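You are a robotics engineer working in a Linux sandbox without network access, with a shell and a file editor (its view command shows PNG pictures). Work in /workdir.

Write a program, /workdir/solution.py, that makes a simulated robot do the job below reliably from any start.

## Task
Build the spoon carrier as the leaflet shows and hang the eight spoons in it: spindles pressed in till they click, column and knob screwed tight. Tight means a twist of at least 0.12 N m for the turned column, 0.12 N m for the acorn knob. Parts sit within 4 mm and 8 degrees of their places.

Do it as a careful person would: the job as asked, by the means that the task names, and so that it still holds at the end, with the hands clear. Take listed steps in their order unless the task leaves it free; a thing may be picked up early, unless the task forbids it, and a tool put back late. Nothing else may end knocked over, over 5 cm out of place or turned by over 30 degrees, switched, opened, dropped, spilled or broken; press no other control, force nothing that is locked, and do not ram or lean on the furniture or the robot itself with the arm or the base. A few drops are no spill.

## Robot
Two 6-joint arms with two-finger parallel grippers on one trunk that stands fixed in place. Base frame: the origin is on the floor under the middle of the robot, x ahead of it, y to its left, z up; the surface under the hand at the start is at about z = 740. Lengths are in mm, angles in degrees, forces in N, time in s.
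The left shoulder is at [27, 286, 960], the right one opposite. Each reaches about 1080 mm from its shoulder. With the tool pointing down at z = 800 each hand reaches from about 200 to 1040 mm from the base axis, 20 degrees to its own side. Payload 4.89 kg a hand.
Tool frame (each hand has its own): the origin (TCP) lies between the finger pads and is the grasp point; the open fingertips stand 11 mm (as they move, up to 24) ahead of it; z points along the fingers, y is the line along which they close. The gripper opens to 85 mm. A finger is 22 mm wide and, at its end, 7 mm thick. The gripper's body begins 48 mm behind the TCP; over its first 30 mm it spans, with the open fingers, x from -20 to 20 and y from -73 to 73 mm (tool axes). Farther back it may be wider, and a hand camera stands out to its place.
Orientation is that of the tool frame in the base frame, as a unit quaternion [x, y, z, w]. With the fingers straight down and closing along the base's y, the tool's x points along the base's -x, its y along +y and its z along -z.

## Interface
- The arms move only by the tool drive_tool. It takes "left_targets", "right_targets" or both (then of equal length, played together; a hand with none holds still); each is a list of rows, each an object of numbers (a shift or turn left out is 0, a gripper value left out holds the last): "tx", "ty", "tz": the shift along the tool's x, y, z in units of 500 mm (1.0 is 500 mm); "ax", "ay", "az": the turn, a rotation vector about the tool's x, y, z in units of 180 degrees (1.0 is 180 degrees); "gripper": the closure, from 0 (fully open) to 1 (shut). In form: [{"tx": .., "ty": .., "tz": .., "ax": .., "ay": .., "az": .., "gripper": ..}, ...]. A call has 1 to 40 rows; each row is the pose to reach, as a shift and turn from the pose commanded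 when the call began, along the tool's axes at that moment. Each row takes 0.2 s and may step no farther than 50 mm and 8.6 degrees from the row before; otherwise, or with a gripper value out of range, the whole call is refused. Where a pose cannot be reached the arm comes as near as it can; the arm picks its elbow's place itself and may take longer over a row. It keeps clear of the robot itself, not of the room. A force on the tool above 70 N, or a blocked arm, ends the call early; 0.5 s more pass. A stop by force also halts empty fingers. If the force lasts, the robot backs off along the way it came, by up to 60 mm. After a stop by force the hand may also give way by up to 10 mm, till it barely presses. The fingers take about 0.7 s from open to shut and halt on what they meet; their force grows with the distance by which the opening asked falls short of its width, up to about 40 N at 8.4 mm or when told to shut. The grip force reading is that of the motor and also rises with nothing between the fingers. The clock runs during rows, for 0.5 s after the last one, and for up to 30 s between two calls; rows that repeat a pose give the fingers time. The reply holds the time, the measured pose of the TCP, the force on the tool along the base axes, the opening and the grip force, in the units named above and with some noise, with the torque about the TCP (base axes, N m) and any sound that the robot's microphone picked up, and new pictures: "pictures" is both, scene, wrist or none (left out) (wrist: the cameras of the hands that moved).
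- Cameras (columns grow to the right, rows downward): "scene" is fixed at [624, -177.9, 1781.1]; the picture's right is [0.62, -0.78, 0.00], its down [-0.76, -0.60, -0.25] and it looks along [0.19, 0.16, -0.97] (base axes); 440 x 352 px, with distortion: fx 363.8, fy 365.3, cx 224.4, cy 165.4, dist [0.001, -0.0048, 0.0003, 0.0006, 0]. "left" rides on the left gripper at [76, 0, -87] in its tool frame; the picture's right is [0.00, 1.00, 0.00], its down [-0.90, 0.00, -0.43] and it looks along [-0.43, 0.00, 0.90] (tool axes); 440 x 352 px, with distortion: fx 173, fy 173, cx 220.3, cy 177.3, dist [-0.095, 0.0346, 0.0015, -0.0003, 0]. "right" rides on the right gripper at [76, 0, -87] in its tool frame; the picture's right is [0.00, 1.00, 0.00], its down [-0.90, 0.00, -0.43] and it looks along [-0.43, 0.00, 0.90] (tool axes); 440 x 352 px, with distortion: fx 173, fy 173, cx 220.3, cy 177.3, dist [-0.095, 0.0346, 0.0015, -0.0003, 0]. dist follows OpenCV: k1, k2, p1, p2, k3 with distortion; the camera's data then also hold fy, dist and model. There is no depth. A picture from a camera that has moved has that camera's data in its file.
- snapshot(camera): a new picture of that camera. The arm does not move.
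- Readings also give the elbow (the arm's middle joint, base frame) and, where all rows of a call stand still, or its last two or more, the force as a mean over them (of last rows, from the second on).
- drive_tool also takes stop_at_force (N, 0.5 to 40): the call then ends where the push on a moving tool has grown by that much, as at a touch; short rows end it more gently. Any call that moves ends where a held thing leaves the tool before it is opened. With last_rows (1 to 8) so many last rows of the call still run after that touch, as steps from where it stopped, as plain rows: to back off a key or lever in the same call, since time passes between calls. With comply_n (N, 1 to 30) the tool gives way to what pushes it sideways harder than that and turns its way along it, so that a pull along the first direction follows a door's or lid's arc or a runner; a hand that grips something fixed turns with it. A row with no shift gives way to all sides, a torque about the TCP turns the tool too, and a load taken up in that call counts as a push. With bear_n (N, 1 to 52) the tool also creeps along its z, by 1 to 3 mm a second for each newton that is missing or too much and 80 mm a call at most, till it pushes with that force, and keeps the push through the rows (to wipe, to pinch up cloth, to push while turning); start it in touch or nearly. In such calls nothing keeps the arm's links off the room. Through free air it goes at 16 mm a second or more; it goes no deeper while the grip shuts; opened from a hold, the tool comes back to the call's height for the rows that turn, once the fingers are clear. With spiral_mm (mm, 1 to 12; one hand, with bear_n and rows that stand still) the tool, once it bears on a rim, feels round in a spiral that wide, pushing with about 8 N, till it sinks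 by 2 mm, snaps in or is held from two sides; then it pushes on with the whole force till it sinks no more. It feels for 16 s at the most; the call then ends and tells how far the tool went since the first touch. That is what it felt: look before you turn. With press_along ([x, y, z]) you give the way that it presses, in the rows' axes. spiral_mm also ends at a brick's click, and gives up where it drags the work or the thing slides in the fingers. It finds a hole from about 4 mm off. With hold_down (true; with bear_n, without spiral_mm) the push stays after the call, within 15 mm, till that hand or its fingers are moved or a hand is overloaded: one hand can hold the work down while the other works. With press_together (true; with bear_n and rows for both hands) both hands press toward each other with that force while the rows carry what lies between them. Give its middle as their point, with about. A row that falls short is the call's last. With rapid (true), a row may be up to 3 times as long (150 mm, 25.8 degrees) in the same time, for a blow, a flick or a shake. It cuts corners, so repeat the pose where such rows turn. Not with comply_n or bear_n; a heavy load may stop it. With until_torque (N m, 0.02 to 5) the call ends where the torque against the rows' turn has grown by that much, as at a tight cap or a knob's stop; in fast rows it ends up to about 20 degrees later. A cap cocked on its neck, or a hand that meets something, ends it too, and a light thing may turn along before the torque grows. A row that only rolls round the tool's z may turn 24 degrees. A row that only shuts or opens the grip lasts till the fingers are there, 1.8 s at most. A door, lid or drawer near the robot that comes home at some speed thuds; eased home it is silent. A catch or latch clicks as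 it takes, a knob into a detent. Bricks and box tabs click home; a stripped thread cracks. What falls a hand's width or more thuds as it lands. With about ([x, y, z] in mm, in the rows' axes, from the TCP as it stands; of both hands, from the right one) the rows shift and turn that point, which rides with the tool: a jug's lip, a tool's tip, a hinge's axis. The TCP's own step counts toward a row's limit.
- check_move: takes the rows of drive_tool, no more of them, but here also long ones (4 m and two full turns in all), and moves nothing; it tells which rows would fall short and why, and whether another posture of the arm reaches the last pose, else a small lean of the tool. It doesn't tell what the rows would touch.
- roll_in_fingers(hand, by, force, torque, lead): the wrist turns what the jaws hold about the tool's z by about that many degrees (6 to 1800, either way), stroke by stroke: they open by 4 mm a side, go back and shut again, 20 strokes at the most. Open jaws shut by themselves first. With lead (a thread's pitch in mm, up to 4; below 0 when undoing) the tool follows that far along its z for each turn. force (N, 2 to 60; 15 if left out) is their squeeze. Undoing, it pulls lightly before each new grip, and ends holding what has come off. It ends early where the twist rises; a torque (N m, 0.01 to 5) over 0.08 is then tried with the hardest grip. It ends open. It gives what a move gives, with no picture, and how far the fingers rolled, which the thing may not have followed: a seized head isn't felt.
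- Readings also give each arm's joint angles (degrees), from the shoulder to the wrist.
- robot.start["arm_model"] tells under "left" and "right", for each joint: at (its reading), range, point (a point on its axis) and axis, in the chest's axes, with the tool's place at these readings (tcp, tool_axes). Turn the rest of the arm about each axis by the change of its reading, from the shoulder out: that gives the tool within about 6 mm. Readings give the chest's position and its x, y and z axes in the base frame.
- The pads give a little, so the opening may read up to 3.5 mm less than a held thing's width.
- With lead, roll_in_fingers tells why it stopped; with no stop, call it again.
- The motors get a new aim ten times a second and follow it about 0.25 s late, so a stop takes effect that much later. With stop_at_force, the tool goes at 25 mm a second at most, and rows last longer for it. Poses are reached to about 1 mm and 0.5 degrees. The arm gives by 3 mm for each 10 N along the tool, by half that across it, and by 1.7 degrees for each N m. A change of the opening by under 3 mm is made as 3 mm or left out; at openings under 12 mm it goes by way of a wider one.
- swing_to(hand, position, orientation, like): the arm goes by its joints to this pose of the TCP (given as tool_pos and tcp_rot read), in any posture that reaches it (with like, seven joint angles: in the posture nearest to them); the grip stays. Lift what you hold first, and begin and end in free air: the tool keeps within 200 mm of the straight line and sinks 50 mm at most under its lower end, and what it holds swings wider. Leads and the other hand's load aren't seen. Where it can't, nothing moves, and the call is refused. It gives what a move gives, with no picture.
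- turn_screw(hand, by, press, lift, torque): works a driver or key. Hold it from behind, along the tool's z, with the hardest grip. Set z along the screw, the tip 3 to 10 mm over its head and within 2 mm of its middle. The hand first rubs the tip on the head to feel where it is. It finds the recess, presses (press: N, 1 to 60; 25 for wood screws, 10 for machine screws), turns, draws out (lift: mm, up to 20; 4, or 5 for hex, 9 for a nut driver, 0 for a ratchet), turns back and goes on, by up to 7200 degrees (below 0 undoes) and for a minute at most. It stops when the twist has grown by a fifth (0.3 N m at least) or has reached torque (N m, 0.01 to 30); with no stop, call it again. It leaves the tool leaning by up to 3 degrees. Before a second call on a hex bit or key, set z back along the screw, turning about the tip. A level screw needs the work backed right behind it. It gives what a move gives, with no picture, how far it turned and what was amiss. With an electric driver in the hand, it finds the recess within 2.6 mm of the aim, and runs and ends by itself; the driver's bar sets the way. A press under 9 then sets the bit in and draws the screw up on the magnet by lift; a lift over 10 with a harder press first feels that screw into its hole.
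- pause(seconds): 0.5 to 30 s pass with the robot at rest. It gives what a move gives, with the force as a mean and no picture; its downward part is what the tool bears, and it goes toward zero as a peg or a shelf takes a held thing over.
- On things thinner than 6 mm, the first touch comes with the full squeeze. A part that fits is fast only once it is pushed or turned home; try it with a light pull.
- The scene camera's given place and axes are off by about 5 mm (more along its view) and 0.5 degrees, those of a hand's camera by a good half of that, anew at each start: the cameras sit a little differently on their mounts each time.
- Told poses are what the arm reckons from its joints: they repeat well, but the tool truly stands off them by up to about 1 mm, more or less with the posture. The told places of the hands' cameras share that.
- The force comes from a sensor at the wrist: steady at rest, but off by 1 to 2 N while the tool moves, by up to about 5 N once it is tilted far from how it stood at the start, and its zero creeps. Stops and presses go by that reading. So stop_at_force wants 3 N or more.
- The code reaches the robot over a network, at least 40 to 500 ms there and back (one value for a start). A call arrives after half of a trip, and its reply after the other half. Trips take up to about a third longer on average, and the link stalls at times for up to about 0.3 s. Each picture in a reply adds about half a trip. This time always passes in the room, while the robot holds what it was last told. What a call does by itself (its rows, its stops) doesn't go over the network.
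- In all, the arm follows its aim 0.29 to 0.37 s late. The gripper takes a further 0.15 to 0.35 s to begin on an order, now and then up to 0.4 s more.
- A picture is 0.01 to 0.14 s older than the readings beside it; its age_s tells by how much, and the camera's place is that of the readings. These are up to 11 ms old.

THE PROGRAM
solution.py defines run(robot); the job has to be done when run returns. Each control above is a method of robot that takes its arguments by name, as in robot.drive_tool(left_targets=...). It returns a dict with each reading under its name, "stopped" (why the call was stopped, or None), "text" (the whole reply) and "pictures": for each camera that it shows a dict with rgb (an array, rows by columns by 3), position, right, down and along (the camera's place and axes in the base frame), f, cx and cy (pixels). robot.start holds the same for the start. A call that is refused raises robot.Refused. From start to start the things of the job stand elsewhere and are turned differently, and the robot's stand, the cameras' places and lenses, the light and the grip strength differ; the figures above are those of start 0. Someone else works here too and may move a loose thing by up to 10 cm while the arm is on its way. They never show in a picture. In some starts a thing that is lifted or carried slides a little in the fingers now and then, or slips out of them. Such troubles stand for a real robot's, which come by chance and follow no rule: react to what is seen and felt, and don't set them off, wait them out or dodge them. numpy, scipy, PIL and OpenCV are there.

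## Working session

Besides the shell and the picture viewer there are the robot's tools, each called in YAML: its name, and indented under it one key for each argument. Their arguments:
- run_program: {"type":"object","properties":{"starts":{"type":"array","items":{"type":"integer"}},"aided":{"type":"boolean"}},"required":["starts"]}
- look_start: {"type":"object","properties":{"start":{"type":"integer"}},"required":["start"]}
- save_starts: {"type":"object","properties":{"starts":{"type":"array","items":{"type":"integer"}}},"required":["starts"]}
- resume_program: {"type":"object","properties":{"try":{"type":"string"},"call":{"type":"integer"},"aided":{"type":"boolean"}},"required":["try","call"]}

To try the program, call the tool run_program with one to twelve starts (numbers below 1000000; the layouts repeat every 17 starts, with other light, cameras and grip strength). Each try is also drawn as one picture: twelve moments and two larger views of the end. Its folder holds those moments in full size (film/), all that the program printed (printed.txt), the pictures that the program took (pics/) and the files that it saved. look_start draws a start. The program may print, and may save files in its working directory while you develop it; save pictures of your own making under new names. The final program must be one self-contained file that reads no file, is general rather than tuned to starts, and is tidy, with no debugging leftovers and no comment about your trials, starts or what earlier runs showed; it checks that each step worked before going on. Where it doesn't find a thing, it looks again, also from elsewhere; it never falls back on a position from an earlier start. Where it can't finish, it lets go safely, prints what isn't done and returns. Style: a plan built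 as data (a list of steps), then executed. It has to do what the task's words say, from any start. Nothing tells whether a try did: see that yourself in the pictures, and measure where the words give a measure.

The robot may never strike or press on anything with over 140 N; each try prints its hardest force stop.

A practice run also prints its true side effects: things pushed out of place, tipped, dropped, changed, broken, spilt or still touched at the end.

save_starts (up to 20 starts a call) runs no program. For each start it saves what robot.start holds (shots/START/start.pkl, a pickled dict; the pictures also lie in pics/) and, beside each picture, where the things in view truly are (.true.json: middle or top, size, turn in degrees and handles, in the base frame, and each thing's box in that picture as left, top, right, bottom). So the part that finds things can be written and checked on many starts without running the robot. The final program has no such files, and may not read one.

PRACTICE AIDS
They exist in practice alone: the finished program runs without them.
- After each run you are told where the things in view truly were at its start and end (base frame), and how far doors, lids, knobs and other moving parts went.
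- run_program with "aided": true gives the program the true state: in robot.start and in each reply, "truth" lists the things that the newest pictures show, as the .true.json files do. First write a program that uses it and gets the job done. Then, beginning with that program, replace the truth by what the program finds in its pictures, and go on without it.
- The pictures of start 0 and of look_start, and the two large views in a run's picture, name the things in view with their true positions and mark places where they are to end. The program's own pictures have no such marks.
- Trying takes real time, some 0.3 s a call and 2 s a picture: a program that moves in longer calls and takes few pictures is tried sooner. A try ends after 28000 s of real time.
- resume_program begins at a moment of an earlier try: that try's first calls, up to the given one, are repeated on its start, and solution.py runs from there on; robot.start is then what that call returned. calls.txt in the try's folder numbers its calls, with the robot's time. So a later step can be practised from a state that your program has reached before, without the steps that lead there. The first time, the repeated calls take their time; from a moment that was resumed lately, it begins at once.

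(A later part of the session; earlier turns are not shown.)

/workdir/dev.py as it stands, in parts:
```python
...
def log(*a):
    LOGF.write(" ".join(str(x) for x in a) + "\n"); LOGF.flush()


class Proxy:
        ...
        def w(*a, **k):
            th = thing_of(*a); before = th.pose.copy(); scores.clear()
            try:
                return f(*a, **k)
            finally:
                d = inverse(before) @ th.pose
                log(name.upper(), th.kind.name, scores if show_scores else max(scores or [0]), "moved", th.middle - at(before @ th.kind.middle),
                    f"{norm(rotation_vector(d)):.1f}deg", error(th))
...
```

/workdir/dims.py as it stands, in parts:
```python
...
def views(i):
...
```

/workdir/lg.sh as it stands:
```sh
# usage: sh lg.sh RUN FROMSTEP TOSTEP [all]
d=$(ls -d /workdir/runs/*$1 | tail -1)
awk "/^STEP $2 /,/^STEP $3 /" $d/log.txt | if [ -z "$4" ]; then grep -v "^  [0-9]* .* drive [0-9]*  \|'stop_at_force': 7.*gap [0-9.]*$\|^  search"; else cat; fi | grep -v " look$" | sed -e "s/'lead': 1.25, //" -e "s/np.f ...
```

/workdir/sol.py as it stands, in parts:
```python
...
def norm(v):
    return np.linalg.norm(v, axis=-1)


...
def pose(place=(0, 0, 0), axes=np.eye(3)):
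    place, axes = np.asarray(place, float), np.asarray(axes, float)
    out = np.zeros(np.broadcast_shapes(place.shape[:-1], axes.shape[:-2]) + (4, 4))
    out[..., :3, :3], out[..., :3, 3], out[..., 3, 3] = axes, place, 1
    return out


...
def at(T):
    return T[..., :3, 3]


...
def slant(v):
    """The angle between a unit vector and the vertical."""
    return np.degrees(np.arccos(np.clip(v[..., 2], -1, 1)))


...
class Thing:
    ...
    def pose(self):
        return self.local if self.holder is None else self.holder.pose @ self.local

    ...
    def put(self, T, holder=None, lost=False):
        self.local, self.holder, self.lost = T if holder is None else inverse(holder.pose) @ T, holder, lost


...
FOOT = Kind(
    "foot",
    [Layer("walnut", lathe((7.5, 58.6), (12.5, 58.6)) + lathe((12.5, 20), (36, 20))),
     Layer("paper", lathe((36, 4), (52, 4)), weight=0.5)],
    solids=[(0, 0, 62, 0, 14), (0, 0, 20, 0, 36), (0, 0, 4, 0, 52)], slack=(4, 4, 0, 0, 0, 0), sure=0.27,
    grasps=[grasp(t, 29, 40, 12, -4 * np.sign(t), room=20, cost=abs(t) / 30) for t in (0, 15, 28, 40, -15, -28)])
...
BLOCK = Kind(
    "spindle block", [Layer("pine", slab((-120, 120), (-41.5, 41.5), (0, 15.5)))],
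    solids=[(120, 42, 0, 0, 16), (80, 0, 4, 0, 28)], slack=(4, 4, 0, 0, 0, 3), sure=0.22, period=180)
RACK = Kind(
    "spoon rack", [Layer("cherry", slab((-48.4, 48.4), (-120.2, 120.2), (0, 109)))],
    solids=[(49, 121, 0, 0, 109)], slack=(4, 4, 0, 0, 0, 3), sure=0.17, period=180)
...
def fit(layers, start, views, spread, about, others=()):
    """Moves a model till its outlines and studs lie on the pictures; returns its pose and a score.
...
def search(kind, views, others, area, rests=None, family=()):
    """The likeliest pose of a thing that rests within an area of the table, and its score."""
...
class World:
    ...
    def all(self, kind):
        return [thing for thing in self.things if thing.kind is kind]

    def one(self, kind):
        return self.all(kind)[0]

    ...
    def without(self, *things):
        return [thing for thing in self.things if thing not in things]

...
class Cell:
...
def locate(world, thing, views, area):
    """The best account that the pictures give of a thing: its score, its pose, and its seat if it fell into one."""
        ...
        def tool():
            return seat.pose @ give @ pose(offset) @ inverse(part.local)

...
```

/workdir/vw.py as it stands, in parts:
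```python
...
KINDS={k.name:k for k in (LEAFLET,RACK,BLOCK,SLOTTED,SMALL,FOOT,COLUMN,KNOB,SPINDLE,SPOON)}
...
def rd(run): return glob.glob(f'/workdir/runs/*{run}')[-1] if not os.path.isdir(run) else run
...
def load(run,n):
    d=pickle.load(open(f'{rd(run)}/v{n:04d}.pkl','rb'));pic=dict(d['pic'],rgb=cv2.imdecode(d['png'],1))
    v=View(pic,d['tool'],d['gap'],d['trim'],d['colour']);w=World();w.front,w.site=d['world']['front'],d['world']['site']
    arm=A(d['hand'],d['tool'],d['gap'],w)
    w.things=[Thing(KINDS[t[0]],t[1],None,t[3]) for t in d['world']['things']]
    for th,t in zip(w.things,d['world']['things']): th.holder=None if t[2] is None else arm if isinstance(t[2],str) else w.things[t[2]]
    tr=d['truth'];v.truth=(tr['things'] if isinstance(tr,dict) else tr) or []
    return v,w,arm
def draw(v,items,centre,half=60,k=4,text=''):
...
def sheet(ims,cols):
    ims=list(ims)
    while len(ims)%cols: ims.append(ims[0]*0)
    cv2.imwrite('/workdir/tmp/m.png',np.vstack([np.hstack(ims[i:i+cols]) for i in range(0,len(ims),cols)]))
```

```bash
cd /workdir && for s in 68 69 70 73 80 82; do echo "== $s"; grep -h "^TROUBLE\|^DEVDROP\|^GIVEN\|^DROPPLAN\|NOT DONE" runs/029_start$s/log.txt | sed -e "s/<.* attempt/</" -e "s/<.*//" | cut -c1-150 | uniq -c; done; grep -c "left the tool" runs/0*/log.txt | grep -v ":0"
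```

```text
== 68
      1 DROPPLAN {'spindle': {5}, 'spoon': {2, 4}}
      1 DEVDROP spindle [909.4 162.2 885. ]
      1 TROUBLE the spindle slipped out of the fingers 
      5 TROUBLE the fingers met something on their way to the spindle 
      1 GIVEN UP ON spindle
      1 DEVDROP spoon [ 784.8 -220.4 1000.4]
      1 TROUBLE the spoon slipped out of the fingers 
      5 TROUBLE no way was found to take the spoon to its place 
      1 GIVEN UP ON spoon
      1 DEVDROP spoon [ 721.   -82.7 1083.6]
      1 TROUBLE the spoon slipped out of the fingers 
      5 TROUBLE no way was found to take the spoon to its place 
      1 GIVEN UP ON spoon
== 69
      1 DROPPLAN {'spindle': {3}, 'spoon': {3, 6}}
      1 DEVDROP spindle [878.8 229.  822.4]
      1 TROUBLE the spindle slipped out of the fingers 
      1 DEVDROP spoon [ 773.2 -225.   910.7]
      1 TROUBLE the spoon slipped out of the fingers 
      1 DEVDROP spoon [ 743.9 -288.6  966.7]
      1 TROUBLE the spoon slipped out of the fingers 
      5 TROUBLE no way was found to take the spoon to its place 
      1 GIVEN UP ON spoon
== 70
      1 DROPPLAN {'spindle': {3}, 'spoon': {0, 3}}
      1 DEVDROP spindle [ 717.4   40.8 1016.8]
      1 TROUBLE the spindle slipped out of the fingers 
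      1 TROUBLE the spindle block isn't where it was 
      1 DEVDROP spoon [814.4  26.4 967.5]
      1 TROUBLE the spoon slipped out of the fingers 
      5 TROUBLE no way was found to take the spoon to its place 
      1 GIVEN UP ON spoon
      4 TROUBLE the spoon rack isn't where it was 
== 73
      1 DROPPLAN {}
      1 TROUBLE the spindle slipped out of the fingers 
      5 TROUBLE no way was found to take the spindle to its place 
      1 GIVEN UP ON spindle
== 80
      1 DROPPLAN {'spindle': {5}, 'spoon': {1, 3}}
      1 DEVDROP spindle [ 693.1   63.2 1083.9]
      1 TROUBLE the spindle slipped out of the fingers 
      5 TROUBLE no way was found to take the spindle to its place 
      1 GIVEN UP ON spindle
      1 DEVDROP spoon [ 779.5 -289.4  937.3]
      1 TROUBLE the spoon slipped out of the fingers 
      1 DEVDROP spoon [ 846.8 -251.2 1035.4]
      1 TROUBLE the spoon slipped out of the fingers 
      5 TROUBLE no way was found to take the spoon to its place 
      1 GIVEN UP ON spoon
== 82
      1 DROPPLAN {'spindle': {0}, 'spoon': {3, 4}}
      1 DEVDROP spindle [921.3 265.3 863.2]
      1 TROUBLE the spindle slipped out of the fingers 
      5 TROUBLE no way was found to take the spindle to its place 
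      1 GIVEN UP ON spindle
      1 TROUBLE the spoon rack isn't where it was 
      1 DEVDROP spoon [ 683.6  -78.  1016.9]
      1 TROUBLE the spoon slipped out of the fingers 
      5 TROUBLE no way was found to take the spoon to its place 
      1 GIVEN UP ON spoon
      1 DEVDROP spoon [689.6  19.1 949.4]
      1 TROUBLE the spoon slipped out of the fingers 
      5 TROUBLE no way was found to take the spoon to its place 
      1 GIVEN UP ON spoon
runs/025_start35/log.txt:1
runs/025_start36/log.txt:1
runs/025_start39/log.txt:2
runs/025_start43/log.txt:1
runs/027_start59/log.txt:1
runs/027_start61/log.txt:1
runs/027_start66/log.txt:1
runs/029_start71/log.txt:1
runs/029_start73/log.txt:1
runs/029_start78/log.txt:1
```

```bash
cd /workdir && sh lg.sh 029_start78 13 14 all | cut -c1-150 | head -30; grep -B3 -A3 "spoon rack isn't" runs/029_start78/log.txt | cut -c1-170; grep -h "^CONFIRM spoon rack" runs/029_start*/log.txt | awk '{print $4}' | sort | uniq -c | tr '\n' ' '
```

```text
STEP 13 set the small wheel onto the spindles call 324 cpu 57
 325 855s l drive 10 [801.6 90.6 835.5] lean6 F [-0.9 0.9 0.3] Tz-0.04 gap 85.3
 327 857s l drive 5 [835.9 116.4 852.3] lean21 F [-1. 2.5 1.4] Tz0.12 gap 85.3
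 locate small wheel [845.3 124.5 751. ] tilt 0 0.98 
FIND small wheel 0.99 moved [ 0.1 -0.7 -0. ] 0.5deg err [ 0.3 -0.5 0. ] tilt 0/0 dyaw 0.1
 329 860s l drive 9 [664. -29.7 969.7] lean3 F [-0.4 0.6 0.2] Tz-0.02 gap 85.3
 331 862s l drive 6 [620.9 -0.7 950.7] lean31 F [-1. 0.4 -0.8] Tz0.02 gap 85.3
 locate slotted wheel [699.1 8. 865.5] tilt 0 0.85 
FIND slotted wheel 0.85 moved [-0.3 0.4 0. ] 2.0deg err [0.1 0. 0.5] tilt 0/0 dyaw -0.1
PICK small wheel left grasp 0 [845.3 124.5 751. ] -> [699.1 8. 915.5] slotted wheel
 333 868s l drive 21 [820.5 109.7 866.1] lean3 F [-1.1 1. 0. ] Tz-0.01 gap 46.4
 334 870s l drive 4 [844.9 125. 820.9] lean0 F [-1. 1.3 0.5] Tz0.00 gap 46.4
CONFIRM small wheel [1.02] moved [-0.1 1.8 0. ] 0.8deg err [0.2 1.3 0. ] tilt 0/0 dyaw 0.8
 336 871s l drive 2 [845.8 126.2 814.8] lean0 F [-0.5 1.1 0.7] Tz-0.01 gap 46.4
 337 874s l drive 11 {sf7} [844.6 125.9 775.7] lean0 F [-0.9 0.6 0.9] Tz0.00 gap 46.4
 338 876s l drive 1 [844.5 126. 775.8] lean0 F [-0.8 1. 0.7] Tz0.00 gap 30.0
 339 878s l drive 4 [845.4 126.3 816.1] lean0 F [-1.1 0.9 0.2] Tz-0.01 gap 30.0
 340 882s l drive 14 [ 698.2 8.5 1011.3] lean0 F [-0.9 0.9 -0.1] Tz-0.01 gap 30.0
 341 883s l drive 2 [ 698.2 8.4 1011.1] lean0 F [-0.9 1. -0.1] Tz-0.01 gap 30.0
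 342 884s l drive 2 [699. 8.5 998.7] lean0 F [-1. 0.8 0.3] Tz0.01 gap 30.0
 343 887s l drive 21 {sf4} [699. 8.6 970.9] lean0 F [-1.5 1.3 -0.2] Tz-0.01 gap 30.0 STOP 13 : force
 344 906s l drive 2 {'bear_n': 8, 'press_along': [0.004013872647496828, 0.0048854107323118776, 0.9999800105943853], 'spiral_mm': 4} [697.5 8.6 950.9] 
 TEXT ['=[-1.4, 0.0, -1.2]']
 345 907s l drive 2 [697.8 8.4 950.9] lean0 F [-0.3 0.7 3.1] Tz-0.01 gap 30.0
 346 908s l drive 5 {sf4} [697.9 8.3 950.9] lean0 F [-0.7 1.2 2.1] Tz-0.01 gap 30.0 STOP 4 : force
SETTLE True [-0.7 -0.2 -0.4]
 347 910s l drive 1 [697.9 8.3 950.9] lean0 F [-0.9 1.3 0.8] Tz-0.01 gap 45.9
 348 912s l drive 4 [698. 8.2 995.8] lean0 F [-1. 1.1 0.2] Tz-0.01 gap 45.9
STEP 14 screw the knob tight call 348 cpu 59
  490 1386s r drive 17  [ 895.2 -149.4  926. ] lean22 F [-0.5  0.4  0.6] Tz-0.02 gap 44.3
  491 look
CONFIRM spoon rack [0.28] moved [0. 0. 0.] 0.0deg kid err [2.7 0.1 0. ] tilt 0/0 yaw -23,0/-113.0 xz 0.0
TROUBLE the spoon rack isn't where it was < attempt mount3 mount carry pick3 pick2 pick
  492 1388s r drive 8  [ 889.7 -256.5  924.3] lean3 F [-0.2  0.7  0.3] Tz0.00 gap 85.3
  493 look
  494 1391s r drive 9  [ 869.2 -269.8  923.5] lean24 F [-0.2  0.7 -1. ] Tz-0.03 gap 85.3
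      1 [0.21]       3 [0.24]       5 [0.25]       9 [0.26]       7 [0.27]      10 [0.28]       9 [0.29]       9 [0.31]       8 [0.32]       9 [0.33]      12 [0.34]       3 [0.35]       3 [0.36]       3 [0.37]       1 [0.38]       1 [0.39]       3 [0.3]       1 [0.4] 
```

```bash
cd /workdir && for f in $(grep -l "left the tool" runs/0*/log.txt | grep -v 029_start71); do echo "== $f"; grep -B3 "left the tool" $f | grep -v look | cut -c1-175 | sed -e 's/  */ /g'; grep -B12 "left the tool" $f | grep "^PICK" | cut -c1-120; done; for r in 023 024 025 026 027 029; do for d in runs/${r}_start*; do [ -f $d/log.txt ] && echo -n "$(basename $d):$(grep -c '^PICK' $d/log.txt) "; done; done
```

```text
== runs/025_start35/log.txt
 87 400s l roll_ {'by': 720, 'lead': 1.25, 'torque': 0.2, 'force': 25} [689.2 -14. 923.3] lean1 F [-0.1 -0.2 0.3] Tz0.02 gap 21.3 rolled 387.0
 88 430s l roll_ {'by': 720, 'lead': 1.25, 'torque': 0.2, 'force': 25} [686. -13.3 920.3] lean1 F [-2.1 -1.1 0.3] Tz0.00 gap 0.0 STOP the grip shut on nothing rolled 111.0
 89 432s l drive 1 [686. -13.3 920.3] lean1 F [-2.2 -1.3 0.1] Tz0.00 gap 0.0
 90 435s l drive 12 {'until_torque': 0.2} [685.8 -12.5 921.4] lean0 F [-0.9 1.9 -0.3] Tz0.03 gap 0.0 STOP stopped in row 9 (left hand): the held thing left the tool; the com
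== runs/025_start36/log.txt
 30 68s r drive 4 [ 710.8 -192.6 820.4] lean0 F [-0.4 -0.4 -6.9] Tz-0.01 gap 39.1
GAUGE foot [0.52, 0.52] moved [-0.4 1.5 -0.5] 1.1deg err [-0.5 0.9 -0.5] tilt 1/0
 32 70s r drive 7 [691.8 23.3 825. ] lean1 F [-0.2 -0.9 0.4] Tz0.01 gap 29.2 STOP stopped in row 7 (right hand): the held thing left the tool; the commanded pose is now th
PICK foot right grasp 0 [ 711.4 -193.4  766. ] -> [692.  24. 740.] None
== runs/025_start39/log.txt
CONFIRM foot [0.28] moved [-11.6 -11.5 0. ] 0.0deg err [ 0.4 -2.6 -7. ] tilt 0/7
 247 1238s l drive 2 [668.6 0.1 949.7] lean1 F [ 0.2 -3.1 6.9] Tz0.04 gap 39.9
 248 1239s l drive 11 {'stop_at_force': 7} [667.8 -0. 941.4] lean0 F [ 0.5 -2.3 2.8] Tz0.03 gap 42.7 STOP stopped in row 5 (left hand): the force on the tool changed by as
 249 1240s l drive 4 [668.1 2.1 978.4] lean1 F [ 0.6 -0.7 0.2] Tz0.02 gap 32.5 STOP stopped in row 3 (left hand): the held thing left the tool; the commanded pose is now 
TROUBLE the left arm didn't arrive: stopped in row 3 (left hand): the held thing left the tool; the commanded pose is now the measured one < run attempt screw_on close_on back
== runs/025_start43/log.txt
TWIST 0.1
 111 503s l roll_ {'by': 720, 'lead': 1.25, 'torque': 0.2, 'force': 25} [677.2 109.3 920.4] lean1 F [-0.5 2.1 0.4] Tz-0.03 gap 0.0 STOP the grip shut on nothing rolled 42.
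 112 504s l drive 1 [677.1 109.3 920.4] lean1 F [-0.3 2.2 0.3] Tz-0.03 gap 0.0
 113 508s l drive 12 {'until_torque': 0.2} [677.7 109.9 921.3] lean1 F [ 2.7 2.6 -0.1] Tz0.01 gap 0.0 STOP stopped in row 12 (left hand): the held thing left the tool; the c
== runs/027_start59/log.txt
 89 176s l drive 2 [1006.4 278.1 810.7] lean23 F [0.5 1.2 0.6] Tz-0.08 gap 40.3
 90 179s l drive 11 {'stop_at_force': 7} [1019.5 285.3 774.7] lean23 F [0.8 1.2 1.2] Tz-0.07 gap 40.3
 91 181s l drive 1 [1019.6 285.3 774.8] lean23 F [1. 1.2 1.2] Tz-0.06 gap 26.8
 92 182s l drive 4 [1020. 285.2 814.8] lean23 F [1.1 1.2 0.5] Tz-0.06 gap 0.0 STOP stopped in row 4 (left hand): the held thing left the tool; the commanded pose is now t
PICK column left grasp 17 [1004.1  238.8  757. ] -> [693.1  55.3 781. ] foot
== runs/027_start61/log.txt
CONFIRM foot [0.47] moved [ 2.2 -0.6 0. ] 0.0deg err [ 2.3 -0.4 0. ] tilt 0/0
 46 102s l drive 2 [966.1 81.9 815.6] lean28 F [-0.1 -0.4 0.1] Tz0.02 gap 60.4
 47 106s l drive 11 {'stop_at_force': 7} [984.9 76.8 781.9] lean28 F [ 0.5 -0.6 1.6] Tz0.04 gap 60.4
 48 108s l drive 1 [984.3 77.3 786.7] lean28 F [ 1.2 -0.9 3.3] Tz-0.04 gap 39.6 STOP stopped in row 1 (left hand): the held thing left the tool; the commanded pose is now 
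PICK foot left grasp 5 [984.1  77.3 766. ] -> [700.   8. 740.] None
== runs/027_start66/log.txt
 249 650s l drive 11 {'stop_at_force': 7} [848. 325.3 810.9] lean20 F [ 0.5 -0.7 0.6] Tz0.07 gap 22.8
 250 652s l drive 1 [848. 325.3 811. ] lean20 F [ 0.3 -1. 0.5] Tz0.08 gap 12.0
 251 654s l drive 7 [847.5 325. 885.5] lean20 F [ 0.6 -0.9 -0.7] Tz0.05 gap 12.0
 252 656s l drive 21 [819.9 277.9 940.1] lean15 F [ 0.9 -0.8 0. ] Tz0.00 gap 0.0 STOP stopped in row 4 (left hand): the held thing left the tool; the commanded pose is now 
PICK spindle left grasp 3 [851.8 325.6 781.5] -> [654.   -6.1 856.5] slotted wheel
== runs/029_start73/log.txt
 172 466s l drive 11 {'stop_at_force': 7} [897.2 155.8 812.3] lean0 F [ 0.4 -0.8 0.7] Tz0.02 gap 22.9
 173 468s l drive 1 [897.3 155.8 812.4] lean0 F [ 0.5 -0.8 1. ] Tz0.03 gap 12.4
 174 470s l drive 7 [897. 155.8 893.7] lean0 F [ 0.4 -0.7 -0.4] Tz-0.01 gap 12.4
 175 472s l drive 13 [773.7 68.4 976.2] lean0 F [ 0.7 -0.9 -0.5] Tz0.00 gap 0.0 STOP stopped in row 9 (left hand): the held thing left the tool; the commanded pose is now t
PICK spindle left grasp 0 [897.  156.1 781.5] -> [728.4  34.8 854.5] slotted wheel
== runs/029_start78/log.txt
 28 69s r drive 2 [773. 79.4 814.3] lean0 F [ 0.2 -0.6 0.1] Tz0.00 gap 45.9
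 29 72s r drive 11 {'stop_at_force': 7} [771.5 79. 776.3] lean0 F [-0.2 -0.8 0.5] Tz0.01 gap 45.9
 30 74s r drive 1 [771.6 79. 776.5] lean0 F [ 0. -0.9 0.3] Tz0.00 gap 30.0
 31 75s r drive 4 [771.6 79. 816.2] lean0 F [ 0.3 -0.9 -0.3] Tz0.00 gap 0.0 STOP stopped in row 4 (right hand): the held thing left the tool; the commanded pose is now the
PICK small wheel right grasp 0 [772.8  77.7 751. ] -> [ 720. -400.  740.] None
025_start35:2 025_start36:13 025_start38:1 025_start39:3 025_start43:3 025_start48:3 027_start51:11 027_start52:14 027_start53:10 027_start54:9 027_start56:3 027_start57:4 027_start59:10 027_start60:12 027_start61:5 027_start64:11 027_start66:11 027_start67:2 029_start68:29 029_start69:24 029_start70:28 029_start71:13 029_start72:21 029_start73:23 029_start74:25 029_start75:23 029_start77:24 029_start78:26 029_start80:25 029_start82:24 
```

```bash
cd /workdir && for s in 73 68 80 82 69 70; do echo "== $s"; awk '/^DEVDROP|left the tool/{p=1} /^STEP/{p=0} p' runs/029_start$s/log.txt | grep "^DEVDROP\|^FIND sp[io]\|locate sp[io][no][dn]\|^PICK" | grep -v "rack\|block$\|spindle block" | sed -e 's/  */ /g' | cut -c1-150 | uniq | awk '/^DEVDROP/{n=0} n++<5'; done
```

```text
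== 73
 locate spindle [761.1 63.1 747. ] tilt 90 0.30 
 locate spindle [755. 60.8 747. ] tilt 90 0.27 
 locate spindle [757.7 61.9 747. ] tilt 90 0.30 
FIND spindle 0.36 moved [-15.9 -6.2 -27.5] 177.1deg err [ 47.7 80.9 -143. ] tilt 90/0
== 68
DEVDROP spindle [909.4 162.2 885. ]
 locate spindle [800.9 78.2 747. ] tilt 90 0.25 
 locate spindle [803.1 77. 747. ] tilt 90 0.18 
 locate spindle [800.8 77.5 747. ] tilt 90 0.23 
FIND spindle 0.27 moved [-21.8 -22.4 -27.6] 156.3deg err [ 72.8 81.5 -143. ] tilt 90/0
DEVDROP spoon [ 784.8 -220.4 1000.4]
 locate spoon [ 765.4 -113.1 744. ] tilt 90 0.29 
 locate spoon [ 768.3 -111.1 744. ] tilt 90 0.25 
 locate spoon [ 765.6 -114.9 744. ] tilt 90 0.28 
FIND spoon 0.31 moved [ 2.2 22. -59.6] 160.4deg err [-1.4 -2.9 0. ] tilt 90/89 yaw 43,91/-179.0 xz -1.0
DEVDROP spoon [ 721. -82.7 1083.6]
 locate spoon [700.7 -0.6 869.5] tilt 148 0.17 
 locate spoon [557. -69.1 907.4] tilt 81 0.14 
 locate spoon [782.1 53. 744. ] tilt 90 0.15 
 locate spoon [ 764.6 -109.8 744. ] tilt 90 0.25 
== 80
DEVDROP spindle [ 693.1 63.2 1083.9]
 locate spindle [649.9 2.1 870.7] tilt 91 0.31 
 locate spindle [645.9 1.5 869. ] tilt 93 0.38 
 locate spindle [646.2 -0.8 871.6] tilt 92 0.35 
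FIND spindle 0.47 moved [-26. -31.9 97. ] 92.8deg err [-69.8 9.2 -18.4] tilt 92/0
DEVDROP spoon [ 779.5 -289.4 937.3]
 locate spoon [ 779.3 -289. 829.1] tilt 0 0.34 seat
FIND spoon 0.35 moved [ 0.2 1. 24. ] 0.0deg err [-0.1 -1.5 0. ] tilt 0/1 yaw -17,0/-108.0 xz 0.0
PICK spoon right grasp 0 [ 779.9 -288.5 829. ] -> [762.7 30.9 778.5] slotted wheel
DEVDROP spoon [ 846.8 -251.2 1035.4]
 locate spoon [689. -85.5 744. ] tilt 90 0.26 
 locate spoon [688.3 -83.2 744. ] tilt 90 0.22 
 locate spoon [688.4 -84.2 744. ] tilt 90 0.31 
FIND spoon 0.34 moved [-111.1 50.4 -60.8] 111.0deg err [ 0.4 -1.2 0. ] tilt 90/89 yaw -4,-4/-94.0 xz -1.0
== 82
DEVDROP spindle [921.3 265.3 863.2]
 locate spindle [926.6 242.4 758.5] tilt 95 0.19 
FIND spindle 0.25 moved [ 4.5 -22.2 -16. ] 137.2deg err [ 47.6 -22.6 -22.5] tilt 95/0
DEVDROP spoon [ 683.6 -78. 1016.9]
 locate spoon [721.4 42.1 835.2] tilt 153 0.20 
 locate spoon [675.9 151.3 810.6] tilt 152 0.30 
 locate spoon [675.5 153.5 811.8] tilt 152 0.27 
FIND spoon 0.38 moved [ 8.9 173.7 6.9] 158.9deg err [ 2.5 -8.5 -32.2] tilt 152/0 yaw 159,-160/-172.0 xz 0.4
DEVDROP spoon [689.6 19.1 949.4]
 locate spoon [715.1 6.8 744. ] tilt 90 0.38 
 locate spoon [713.8 6. 744. ] tilt 90 0.29 
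 locate spoon [714.7 7.6 744. ] tilt 90 0.30 
FIND spoon 0.4 moved [ 26. -11.9 -61. ] 98.3deg err [1.7 0.6 0. ] tilt 90/89 yaw 52,52/-38.0 xz -1.0
== 69
DEVDROP spindle [878.8 229. 822.4]
 locate spindle [879.4 228.6 782. ] tilt 0 0.25 seat
FIND spindle 0.25 moved [-0.1 -0.3 7. ] 120.0deg err [-1.7 -0.6 0.5] tilt 0/0
PICK spindle left grasp 0 [878.3 229.4 781.5] -> [676.8 -55. 854.5] slotted wheel
DEVDROP spoon [ 773.2 -225. 910.7]
 locate spoon [ 773. -226.4 828.5] tilt 1 0.36 seat
FIND spoon 0.4 moved [ 0.5 -0.2 24. ] 0.0deg err [2. 2.4 0. ] tilt 0/0 yaw 2,0/-90.0 xz 0.0
PICK spoon right grasp 3 [ 773. -225.6 829. ] -> [740.7 -64.6 778.5] slotted wheel
DEVDROP spoon [ 743.9 -288.6 966.7]
 locate spoon [ 680.5 -192.7 744. ] tilt 90 0.26 
 locate spoon [709.2 42. 842.5] tilt 151 0.27 
 locate spoon [711.1 35.3 840.8] tilt 163 0.27 
FIND spoon 0.34 moved [-15.2 265.3 36. ] 176.4deg err [ 20.1 -19.7 -2.2] tilt 163/0 yaw 161,-105/179.0 xz -0.0
== 70
DEVDROP spindle [ 717.4 40.8 1016.8]
 locate spindle [624. 53.6 868.1] tilt 89 0.28 
 locate spindle [625.6 46.5 852.3] tilt 131 0.19 
 locate spindle [625. 50.6 871.9] tilt 89 0.28 
FIND spindle 0.36 moved [-53.9 73.4 97.4] 170.4deg err [-86. 62.6 -18.1] tilt 89/0
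DEVDROP spoon [814.4 26.4 967.5]
 locate spoon [814.1 12.9 744. ] tilt 90 0.34 
 locate spoon [813.7 12.5 744. ] tilt 90 0.31 
 locate spoon [812.8 14.7 744. ] tilt 90 0.28 
FIND spoon 0.35 moved [ 15.6 -24.2 -56.6] 95.4deg err [-0.2 0.7 0. ] tilt 90/89 yaw -93,-45/44.0 xz -1.0
```

```bash
cd /workdir && cat > x2.py <<'E'
from vw import *
import re
ims=[]
for run in ('029_start74','029_start78','029_start70','029_start82'):
    L=open(rd(run)+'/log.txt').read().split('\n'); done=0
    for i,l in enumerate(L):
        if "isn't where" in l and done<(2 if run.endswith('70') else 1):
            done+=1
            n=int(L[i-2].split()[0]); v,w,arm=load(run,n); th=w.one(RACK if 'rack' in l else BLOCK)
            T,s=fit(th.kind.layers,th.pose,[v],(4,4,0,0,0,3),pose(th.middle),w.without(th))
            s0=fit(th.kind.layers,th.pose,[v],(.3,.3,0,0,0,.2),pose(th.middle),w.without(th))[1]
            print(run,n,th.kind.name,round(s,2),round(s0,2),at(T)-at(th.pose))
            im=draw(v,[(th.kind.layers,th.pose),(th.kind.layers,T)],at(v.tool)+v.tool[:3,2]*30,half=170,k=1,text=run); ims.append(cv2.resize(im,None,fx=1.3,fy=1.3))
sheet(ims,3)
E
python x2.py
```

```text
029_start74 425 spoon rack 0.34 0.31 [-4.3  5.6  0. ]
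029_start78 491 spoon rack 0.28 0.26 [-6.1  2.   0. ]
029_start70 272 spindle block 0.28 0.24 [7.2 0.2 0. ]
029_start70 472 spoon rack 0.28 0.3 [-6.  -2.7  0. ]
029_start82 339 spoon rack 0.29 0.25 [-4.7 -1.   0. ]
```

View /workdir/tmp/m.png

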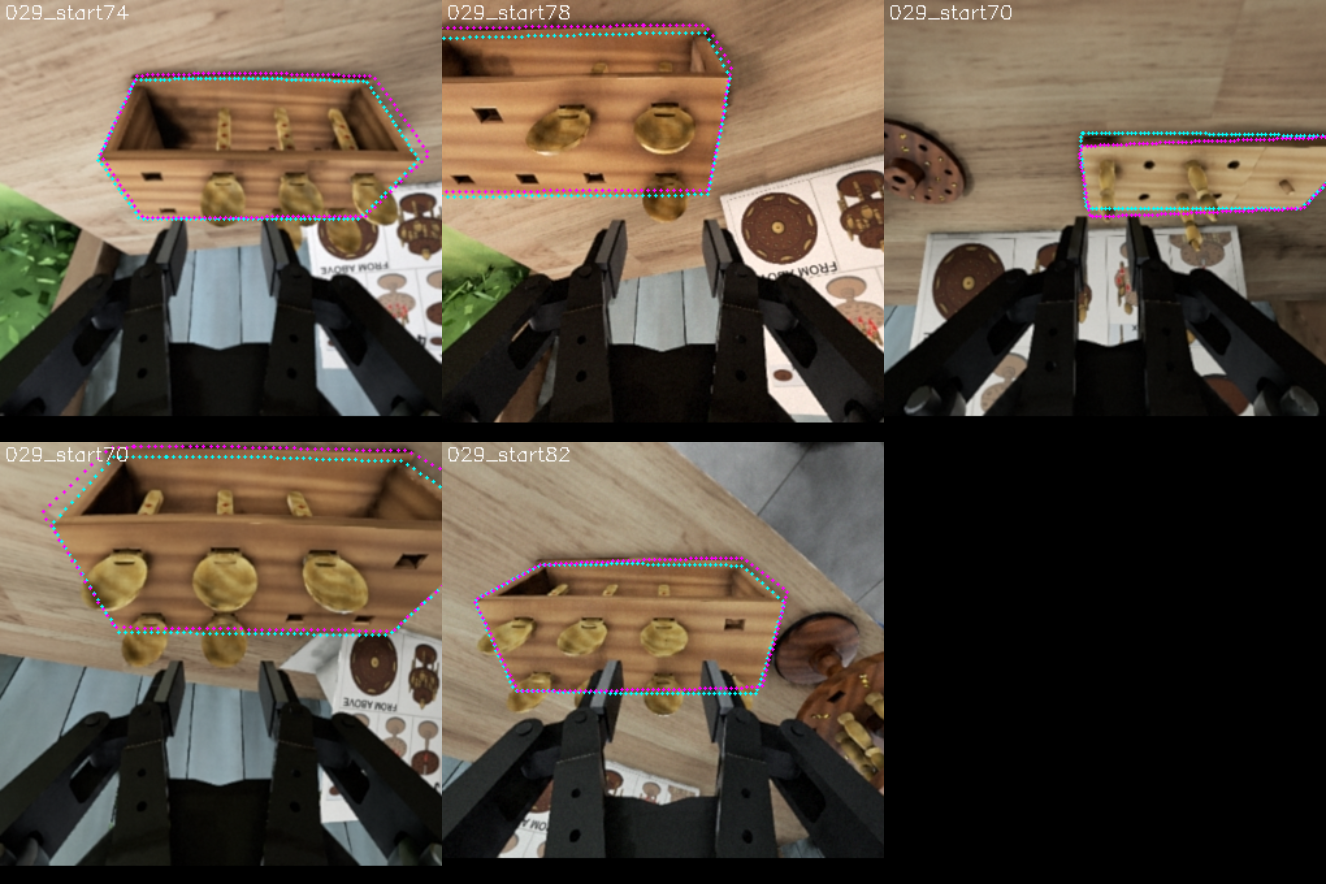

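```bash
cd /workdir && python - <<'E'
import glob,re
for f in sorted(glob.glob('runs/02[3-9]_start*/log.txt')):
    L=open(f).read().split('\n'); lastT=-99
    for i,l in enumerate(L):
        if 'slipped' in l or 'DEVDROP' in l: lastT=i
        m=re.match(r'FIND (.*?) [\d.]+ moved \[(.*?)\]',l)
        if m and m.group(1) not in('spoon','spindle'):
            v=[float(x) for x in m.group(2).split()]
            if (v[0]**2+v[1]**2)**.5>15 and i-lastT>40: print(f[5:16],m.group(1),v,[x for x in L[:i] if x.startswith('STEP')][-1][:22],[x[:60] for x in L[max(0,i-14):i] if x.startswith('TROUBLE')])
E
cat > x3.py <<'E'
from vw import *
import re
res={}
for d in sorted(glob.glob('runs/029_start*')):
    L=open(d+'/log.txt').read().split('\n'); k=0
    for i,l in enumerate(L):
        m=re.match(r'PICK (spoon|spindle) \w+ grasp \d+ \[(.*?)\]',l)
        if not m: continue
        k+=1
        if k%2: continue
        mid=np.array([float(x) for x in m.group(2).split()]); n=[int(x.split()[0]) for x in L[i:i+6] if x.endswith(' look')]
        if not n: continue
        v,w,arm=load(d,n[0]); th=min(w.all(KINDS[m.group(1)]),key=lambda t:norm(t.middle-mid))
        if th.holder is None: continue
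        oth=w.without(th)
        s=lambda T,t=th: fit(t.kind.layers,T,[v],(1.5,1.5,0,0,0,0),pose(t.middle),w.without(t))[1]
        r=th.holder
        res.setdefault(m.group(1),[]).append([s(th.pose)]+[s(pose(o)@th.pose) for o in ((14,0,0),(0,20,0),(-14,-10,0))]+[s(r.pose,r)]+[s(pose(o)@r.pose,r) for o in ((30,0,0),(0,60,0),(0,-85,0))])
np.set_printoptions(precision=2)
for k,a in res.items(): print(k,len(a)); print(np.percentile(a,[0,5,50,95,100],axis=0))
E
time python x3.py
```

```text
025_start36 slotted wheel [2.9, 84.6, 0.0] STEP 3 slide the slott ["TROUBLE the slotted wheel isn't where it was < attempt mount"]
027_start64 column [-14.2, 68.2, -5.5] STEP 2 screw the colum ["TROUBLE the column isn't where it was < screw_on mount carry"]
029_start68 column [32.2, -0.5, -12.6] STEP 3 screw the colum []
029_start71 slotted wheel [-12.2, 31.4, 0.0] STEP 9 press in spindl []
029_start74 column [-1.9, 19.7, -9.1] STEP 3 screw the colum []
spindle 47
[[ 0.14  0.04 -0.03 -0.02  0.26  0.04  0.   -0.  ]
 [ 0.19  0.06 -0.02  0.    0.33  0.08  0.02  0.  ]
 [ 0.3   0.22  0.01  0.12  0.51  0.14  0.28  0.19]
 [ 0.42  0.31  0.13  0.21  0.66  0.2   0.46  0.36]
 [ 0.48  0.36  0.18  0.32  0.73  0.21  0.58  0.4 ]]
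spoon 47
[[ 0.34  0.04 -0.02  0.    0.21 -0.02 -0.01 -0.01]
 [ 0.36  0.06  0.    0.03  0.23  0.   -0.   -0.  ]
 [ 0.41  0.33  0.02  0.06  0.3   0.02  0.02  0.01]
 [ 0.49  0.45  0.06  0.44  0.36  0.15  0.18  0.14]
 [ 0.5   0.47  0.07  0.46  0.39  0.15  0.22  0.21]]
real	0m22.482s
user	0m22.440s
sys	0m0.553s
```

```bash
cd /workdir && cat > x4.py <<'E'
from vw import *
import re
# for each drop: the last picture of the first FIND after it, with the estimate
def cases(pattern):
    for d in sorted(glob.glob('runs/'+pattern)):
        L=open(d+'/log.txt').read().split('\n')
        for i,l in enumerate(L):
            m=re.match(r'TROUBLE the (spoon|spindle) slipped',l)
            if not m: continue
            js=[j for j in range(i,len(L)) if re.match(f'FIND {m.group(1)} [0-9]',L[j])]
            if not js: continue
            ns=[int(x.split()[0]) for x in L[i:js[0]] if x.endswith(' look')]
            nxt=[int(x.split()[0]) for x in L[js[0]:] if x.endswith(' look')]
            yield d,m.group(1),ns,nxt[0] if nxt else None
if __name__=='__main__':
    ims=[]
    for d,k,ns,nxt in cases(sys.argv[1]):
        if k!=sys.argv[2]: continue
        v,w0,arm=load(d,ns[-1]); lost=[i for i,t in enumerate(w0.things) if t.lost and t.kind.name==k]
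        if nxt is None or not lost: print('skip',d,ns); continue
        w=load(d,nxt)[1]; th=w.things[min(lost[0],len(w.things)-1)]
        print(d[-7:],ns[-3:],th.middle,f'{slant(th.pose[:3,2]):.0f}', 'carrier',at(w.one(FOOT).pose)[:2])
        ims.append(draw(v,[(th.kind.layers,th.pose)],th.middle,half=80,k=2,text=f'{d[-2:]} {ns[-1]}'))
    sheet(ims,4)
E
python x4.py '029_start*' spindle
```

```text
skip runs/029_start68 [267, 269, 271, 273, 275, 277, 279, 281, 284, 287, 289, 291, 294, 298, 300, 302]
start69 [178, 180, 182] [878.3 229.4 781.5] 0 carrier [692.5 -16.6]
skip runs/029_start70 [187, 190, 192, 194, 196, 199, 201, 203, 206, 209, 211, 213, 216, 218, 220, 222]
skip runs/029_start71 [258, 260, 262, 265, 267, 269, 271, 273, 276, 279, 281, 283, 286, 288, 290, 292]
skip runs/029_start71 [345, 347, 349, 351, 353, 355, 357, 359, 362, 365, 367, 369, 372, 374, 376, 378, 380, 382, 384, 386, 388, 390, 392, 394, 397, 400, 402, 404, 407, 410, 412, 414]
skip runs/029_start73 [177, 179, 181, 183, 185, 187, 189, 191, 194, 197, 199, 201, 204, 207, 209, 211]
skip runs/029_start80 [277, 279, 281, 283, 285, 287, 289, 291, 294, 297, 299, 301, 304, 306, 308, 310]
start82 [145, 147, 149] [880.2 226.9 781.5] 0 carrier [684.2  92.9]
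```

View /workdir/tmp/m.png

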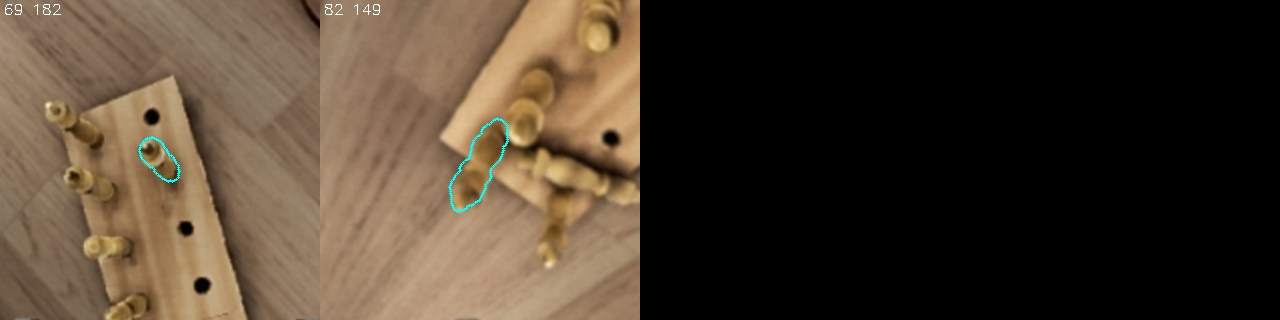

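```bash
cd /workdir && cat > x4.py <<'E'
from vw import *
import re
def cases(pattern):
    for d in sorted(glob.glob('runs/'+pattern)):
        L=open(d+'/log.txt').read().split('\n')
        for i,l in enumerate(L):
            m=re.match(r'TROUBLE the (spoon|spindle) slipped',l)
            if not m: continue
            js=[j for j in range(i,len(L)) if re.match(f'FIND {m.group(1)} [0-9]',L[j])]
            if not js: continue
            ns=[int(x.split()[0]) for x in L[i:js[0]] if x.endswith(' look')]
            at_=[x for x in L[i:js[0]] if x.startswith('  locate '+m.group(1)+' [')]
            if at_: yield d,m.group(1),ns,np.array([float(x) for x in re.search(r'\[(.*?)\]',at_[-1]).group(1).split()])
def lost_one(d,k,ns):
    w0=load(d,ns[0])[1]; i=[i for i,t in enumerate(w0.things) if t.lost and t.kind.name==k][0]
    v,w,arm=load(d,ns[-1]); return v,w,w.things[i]
if __name__=='__main__':
    ims=[]
    for d,k,ns,p in cases(sys.argv[1]):
        if k!=sys.argv[2]: continue
        v,w,th=lost_one(d,k,ns); views=[load(d,n)[0] for n in ns[-3:]]
        s,T,seat=locate(w,th,views,np.repeat(p[:2],2)+(-100,100,-100,100)); th.put(T)
        pickle.dump((T,seat is not None),open(f'tmp/found_{d[-2:]}_{ns[-1]}.pkl','wb'))
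        print(d[-7:],ns[-3:],f'{s:.2f}',th.middle,f'{slant(th.pose[:3,2]):.0f}', 'carrier',at(w.one(FOOT).pose)[:2])
        ims+=[draw(v,[(th.kind.layers,th.pose)],th.middle,half=80,k=2,text=f'{d[-2:]} {ns[-1]}') for v in views[-2:]]
    sheet(ims,4)
E
python x4.py '029_start*' spindle
```

```text
start68 [298, 300, 302] 0.23 [800.8  77.5 747. ] 90 carrier [689.2 -12.9]
start69 [178, 180, 182] 0.25 [879.4 228.6 782. ] 1 carrier [692.5 -16.6]
start70 [218, 220, 222] 0.37 [712.1 -13.6 889. ] 2 carrier [689.6  23.7]
start71 [288, 290, 292] 0.44 [702.   25.5 893.9] 2 carrier [691.6 -14.9]
start71 [410, 412, 414] 0.39 [687.2  57.6 885.3] 3 carrier [680.2  17.7]
start73 [207, 209, 211] 0.30 [757.8  61.9 747. ] 90 carrier [690.9  16.9]
start80 [306, 308, 310] 0.35 [646.3  -0.7 871.5] 91 carrier [694.8  25.1]
start82 [145, 147, 149] 0.19 [926.5 242.5 758.8] 96 carrier [684.2  92.9]
```

View /workdir/tmp/m.png

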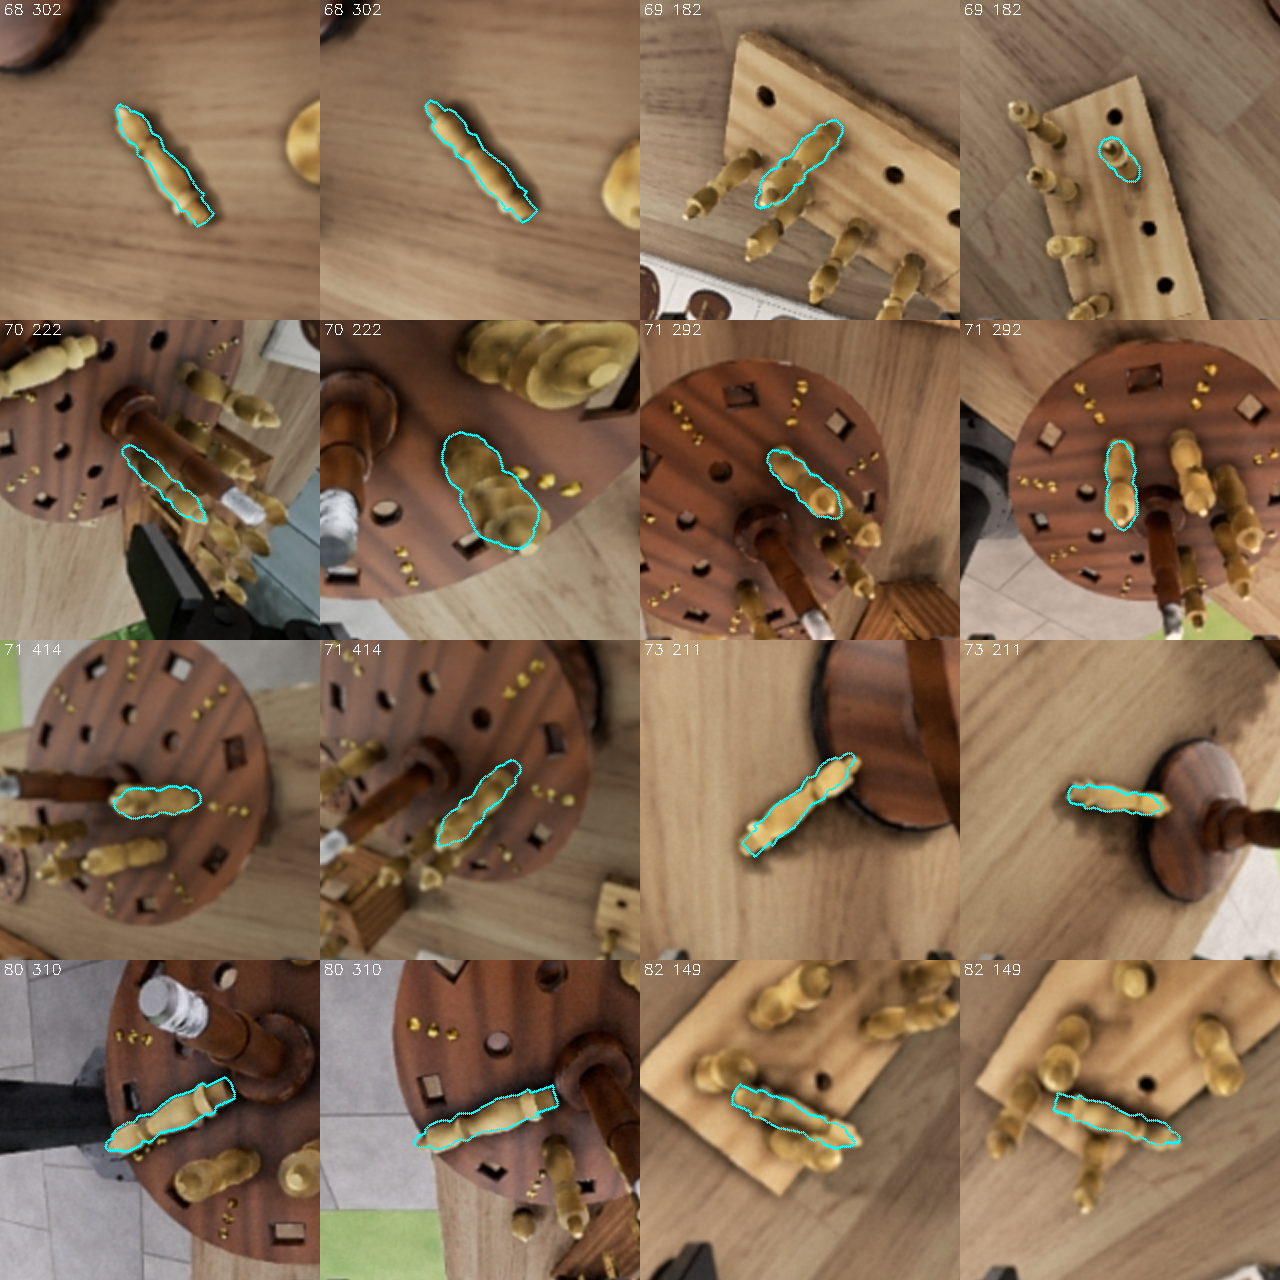

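```bash
cd /workdir && awk '/^FIND spindle 0.27/{p=1} p' runs/029_start68/log.txt | grep -v " look$" | grep -m1 -A9 "^PICK" | sed -e 's/  */ /g' | cut -c1-170; awk '/^FIND spindle 0.36/{p=1} p' runs/029_start70/log.txt | grep -v " look$" | head -44 | grep -v "^  [0-9]* .* drive [0-9]*  \[" | sed -e 's/  */ /g' | cut -c1-150;  python x4.py '029_start*' spoon
```

```text
PICK spindle left grasp 12 [801.5 77.9 747. ] -> [676.7 26.3 854.5] slotted wheel
 313 819s l drive 21 [775.5 55.2 999.2] lean8 F [ 0.1 0. -0.1] Tz0.00 gap 23.9
 314 821s l drive 6 [787.5 66.6 811.3] lean2 F [ 0.1 0.4 -0.1] Tz0.00 gap 23.9
CONFIRM spindle [0.34] moved [0. 0. 0.] 0.0deg err [ 73.5 81.9 -143. ] tilt 90/0
 316 822s l drive 2 [788.4 66.3 805.8] lean2 F [0.4 0.5 0.1] Tz0.01 gap 23.9
 317 825s l drive 11 {'stop_at_force': 7} [788.7 66.6 778.5] lean2 F [0.6 0.8 0.8] Tz-0.01 gap 23.9 STOP stopped in row 9 (left hand): the force on the tool changed by as
 318 826s l drive 4 [787.5 65.9 823.8] lean2 F [0. 0.4 0. ] Tz-0.02 gap 23.9
TROUBLE the fingers met something on their way to the spindle < mount3 mount carry pick3 pick2 pick close_on
 319 831s l drive 20 [845.3 42.4 822.2] lean7 F [-0.4 0.1 0.1] Tz-0.02 gap 84.8
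 321 834s l drive 7 [844.7 93.4 829.4] lean36 F [ 1.4 -1.3 1. ] Tz-0.20 gap 85.3
FIND spindle 0.36 moved [-53.9 73.4 97.4] 170.4deg err [-86. 62.6 -18.1] tilt 89/0
 locate spindle [625.9 49.4 867. ] tilt 90 0.28 
FIND spindle 0.36 moved [ 1. -1.2 -4.8] 1.1deg err [-85.1 61.4 -23. ] tilt 90/0
 locate slotted wheel [691.6 21.3 865.5] tilt 0 0.89 
FIND slotted wheel 0.89 moved [ 2. -2.4 0. ] 4.4deg err [ 1.6 -1.7 0.5] tilt 0/0 dyaw 0.5
PICK spindle right grasp 9 [625.9 49.4 867. ] -> [651.3 31.3 854.5] slotted wheel
CONFIRM spindle [0.29] moved [0. 0. 0.] 0.0deg err [-85.1 61.4 -23. ] tilt 90/0
 237 665s r drive 11 {'stop_at_force': 7} [602.7 47.1 886.6] lean37 F [-0.6 0.5 0. ] Tz0.03 gap 24.4
 243 678s r drive 12 {'stop_at_force': 4} [642.8 49.9 916.6] lean56 F [ 0.7 -0.2 0.2] Tz-0.08 gap 12.3 STOP stopped in row 9 (right hand): the force o
 244 696s r drive 2 {'bear_n': 8, 'press_along': [-0.8272472823666801, -0.0013589417466304266, 0.5618363525923464], 'spiral_mm': 4} [643.3 45.5 909. ]
 TEXT ['the right tool went since the first touch=[0.2, -4.7, -3.1]']
 246 698s r drive 4 {'stop_at_force': 4} [643. 45. 909.3] lean56 F [0.4 0.4 3. ] Tz-0.11 gap 12.3 STOP stopped in row 4 (right hand): the force on the
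SETTLE True [-0. -5.3 -2.2]
 247 700s r drive 7 {'bear_n': 20, 'press_along': [-0.8287862577864878, 0.005799246098007249, 0.559535260416146]} [643. 46.2 907.4] lean57 F [-2.2 -0.
 249 704s r drive 7 {'bear_n': 32, 'press_along': [-0.83004150307571, 0.0072840499317621266, 0.5576540556549441]} [641.5 47.5 900.3] lean56 F [-5.4 1.
STEP 9 press in spindle 5 call 252 cpu 39
PICK spindle left grasp 0 [858.2 299.1 781.5] -> [681.6 -19. 854.5] slotted wheel
CONFIRM spindle block [0.52] moved [0. 0. 0.] 0.0deg kid err [-1.9 -0.9 0.5] tilt 0/0
 258 723s l drive 11 {'stop_at_force': 7} [858.2 299.2 811.3] lean0 F [-0.2 -0.3 1. ] Tz0.03 gap 22.4
start68 [604, 606, 608] 0.27 [ 765.7 -115.   744. ] 90 carrier [687.  -15.3]
start68 [681, 683, 685] 0.29 [ 766.5 -114.6  744. ] 90 carrier [686.6 -15.4]
start69 [416, 418, 420] 0.36 [ 773.  -226.3  828.5] 1 carrier [690.7 -15. ]
start69 [502, 504, 506] 0.26 [711.3  34.1 843.6] 162 carrier [690.3 -14.4]
start70 [427, 429, 431] 0.28 [812.9  14.7 744. ] 90 carrier [690.6  22.7]
start80 [440, 442, 444] 0.34 [ 779.3 -289.1  829.2] 0 carrier [692.6  23.3]
start80 [501, 503, 505] 0.31 [688.4 -84.1 744. ] 90 carrier [692.1  22.9]
start82 [399, 401, 403] 0.26 [675.3 153.8 811.5] 152 carrier [682.1  90.2]
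start82 [447, 449, 451] 0.30 [714.5   7.4 744. ] 90 carrier [681.9  89.4]
```

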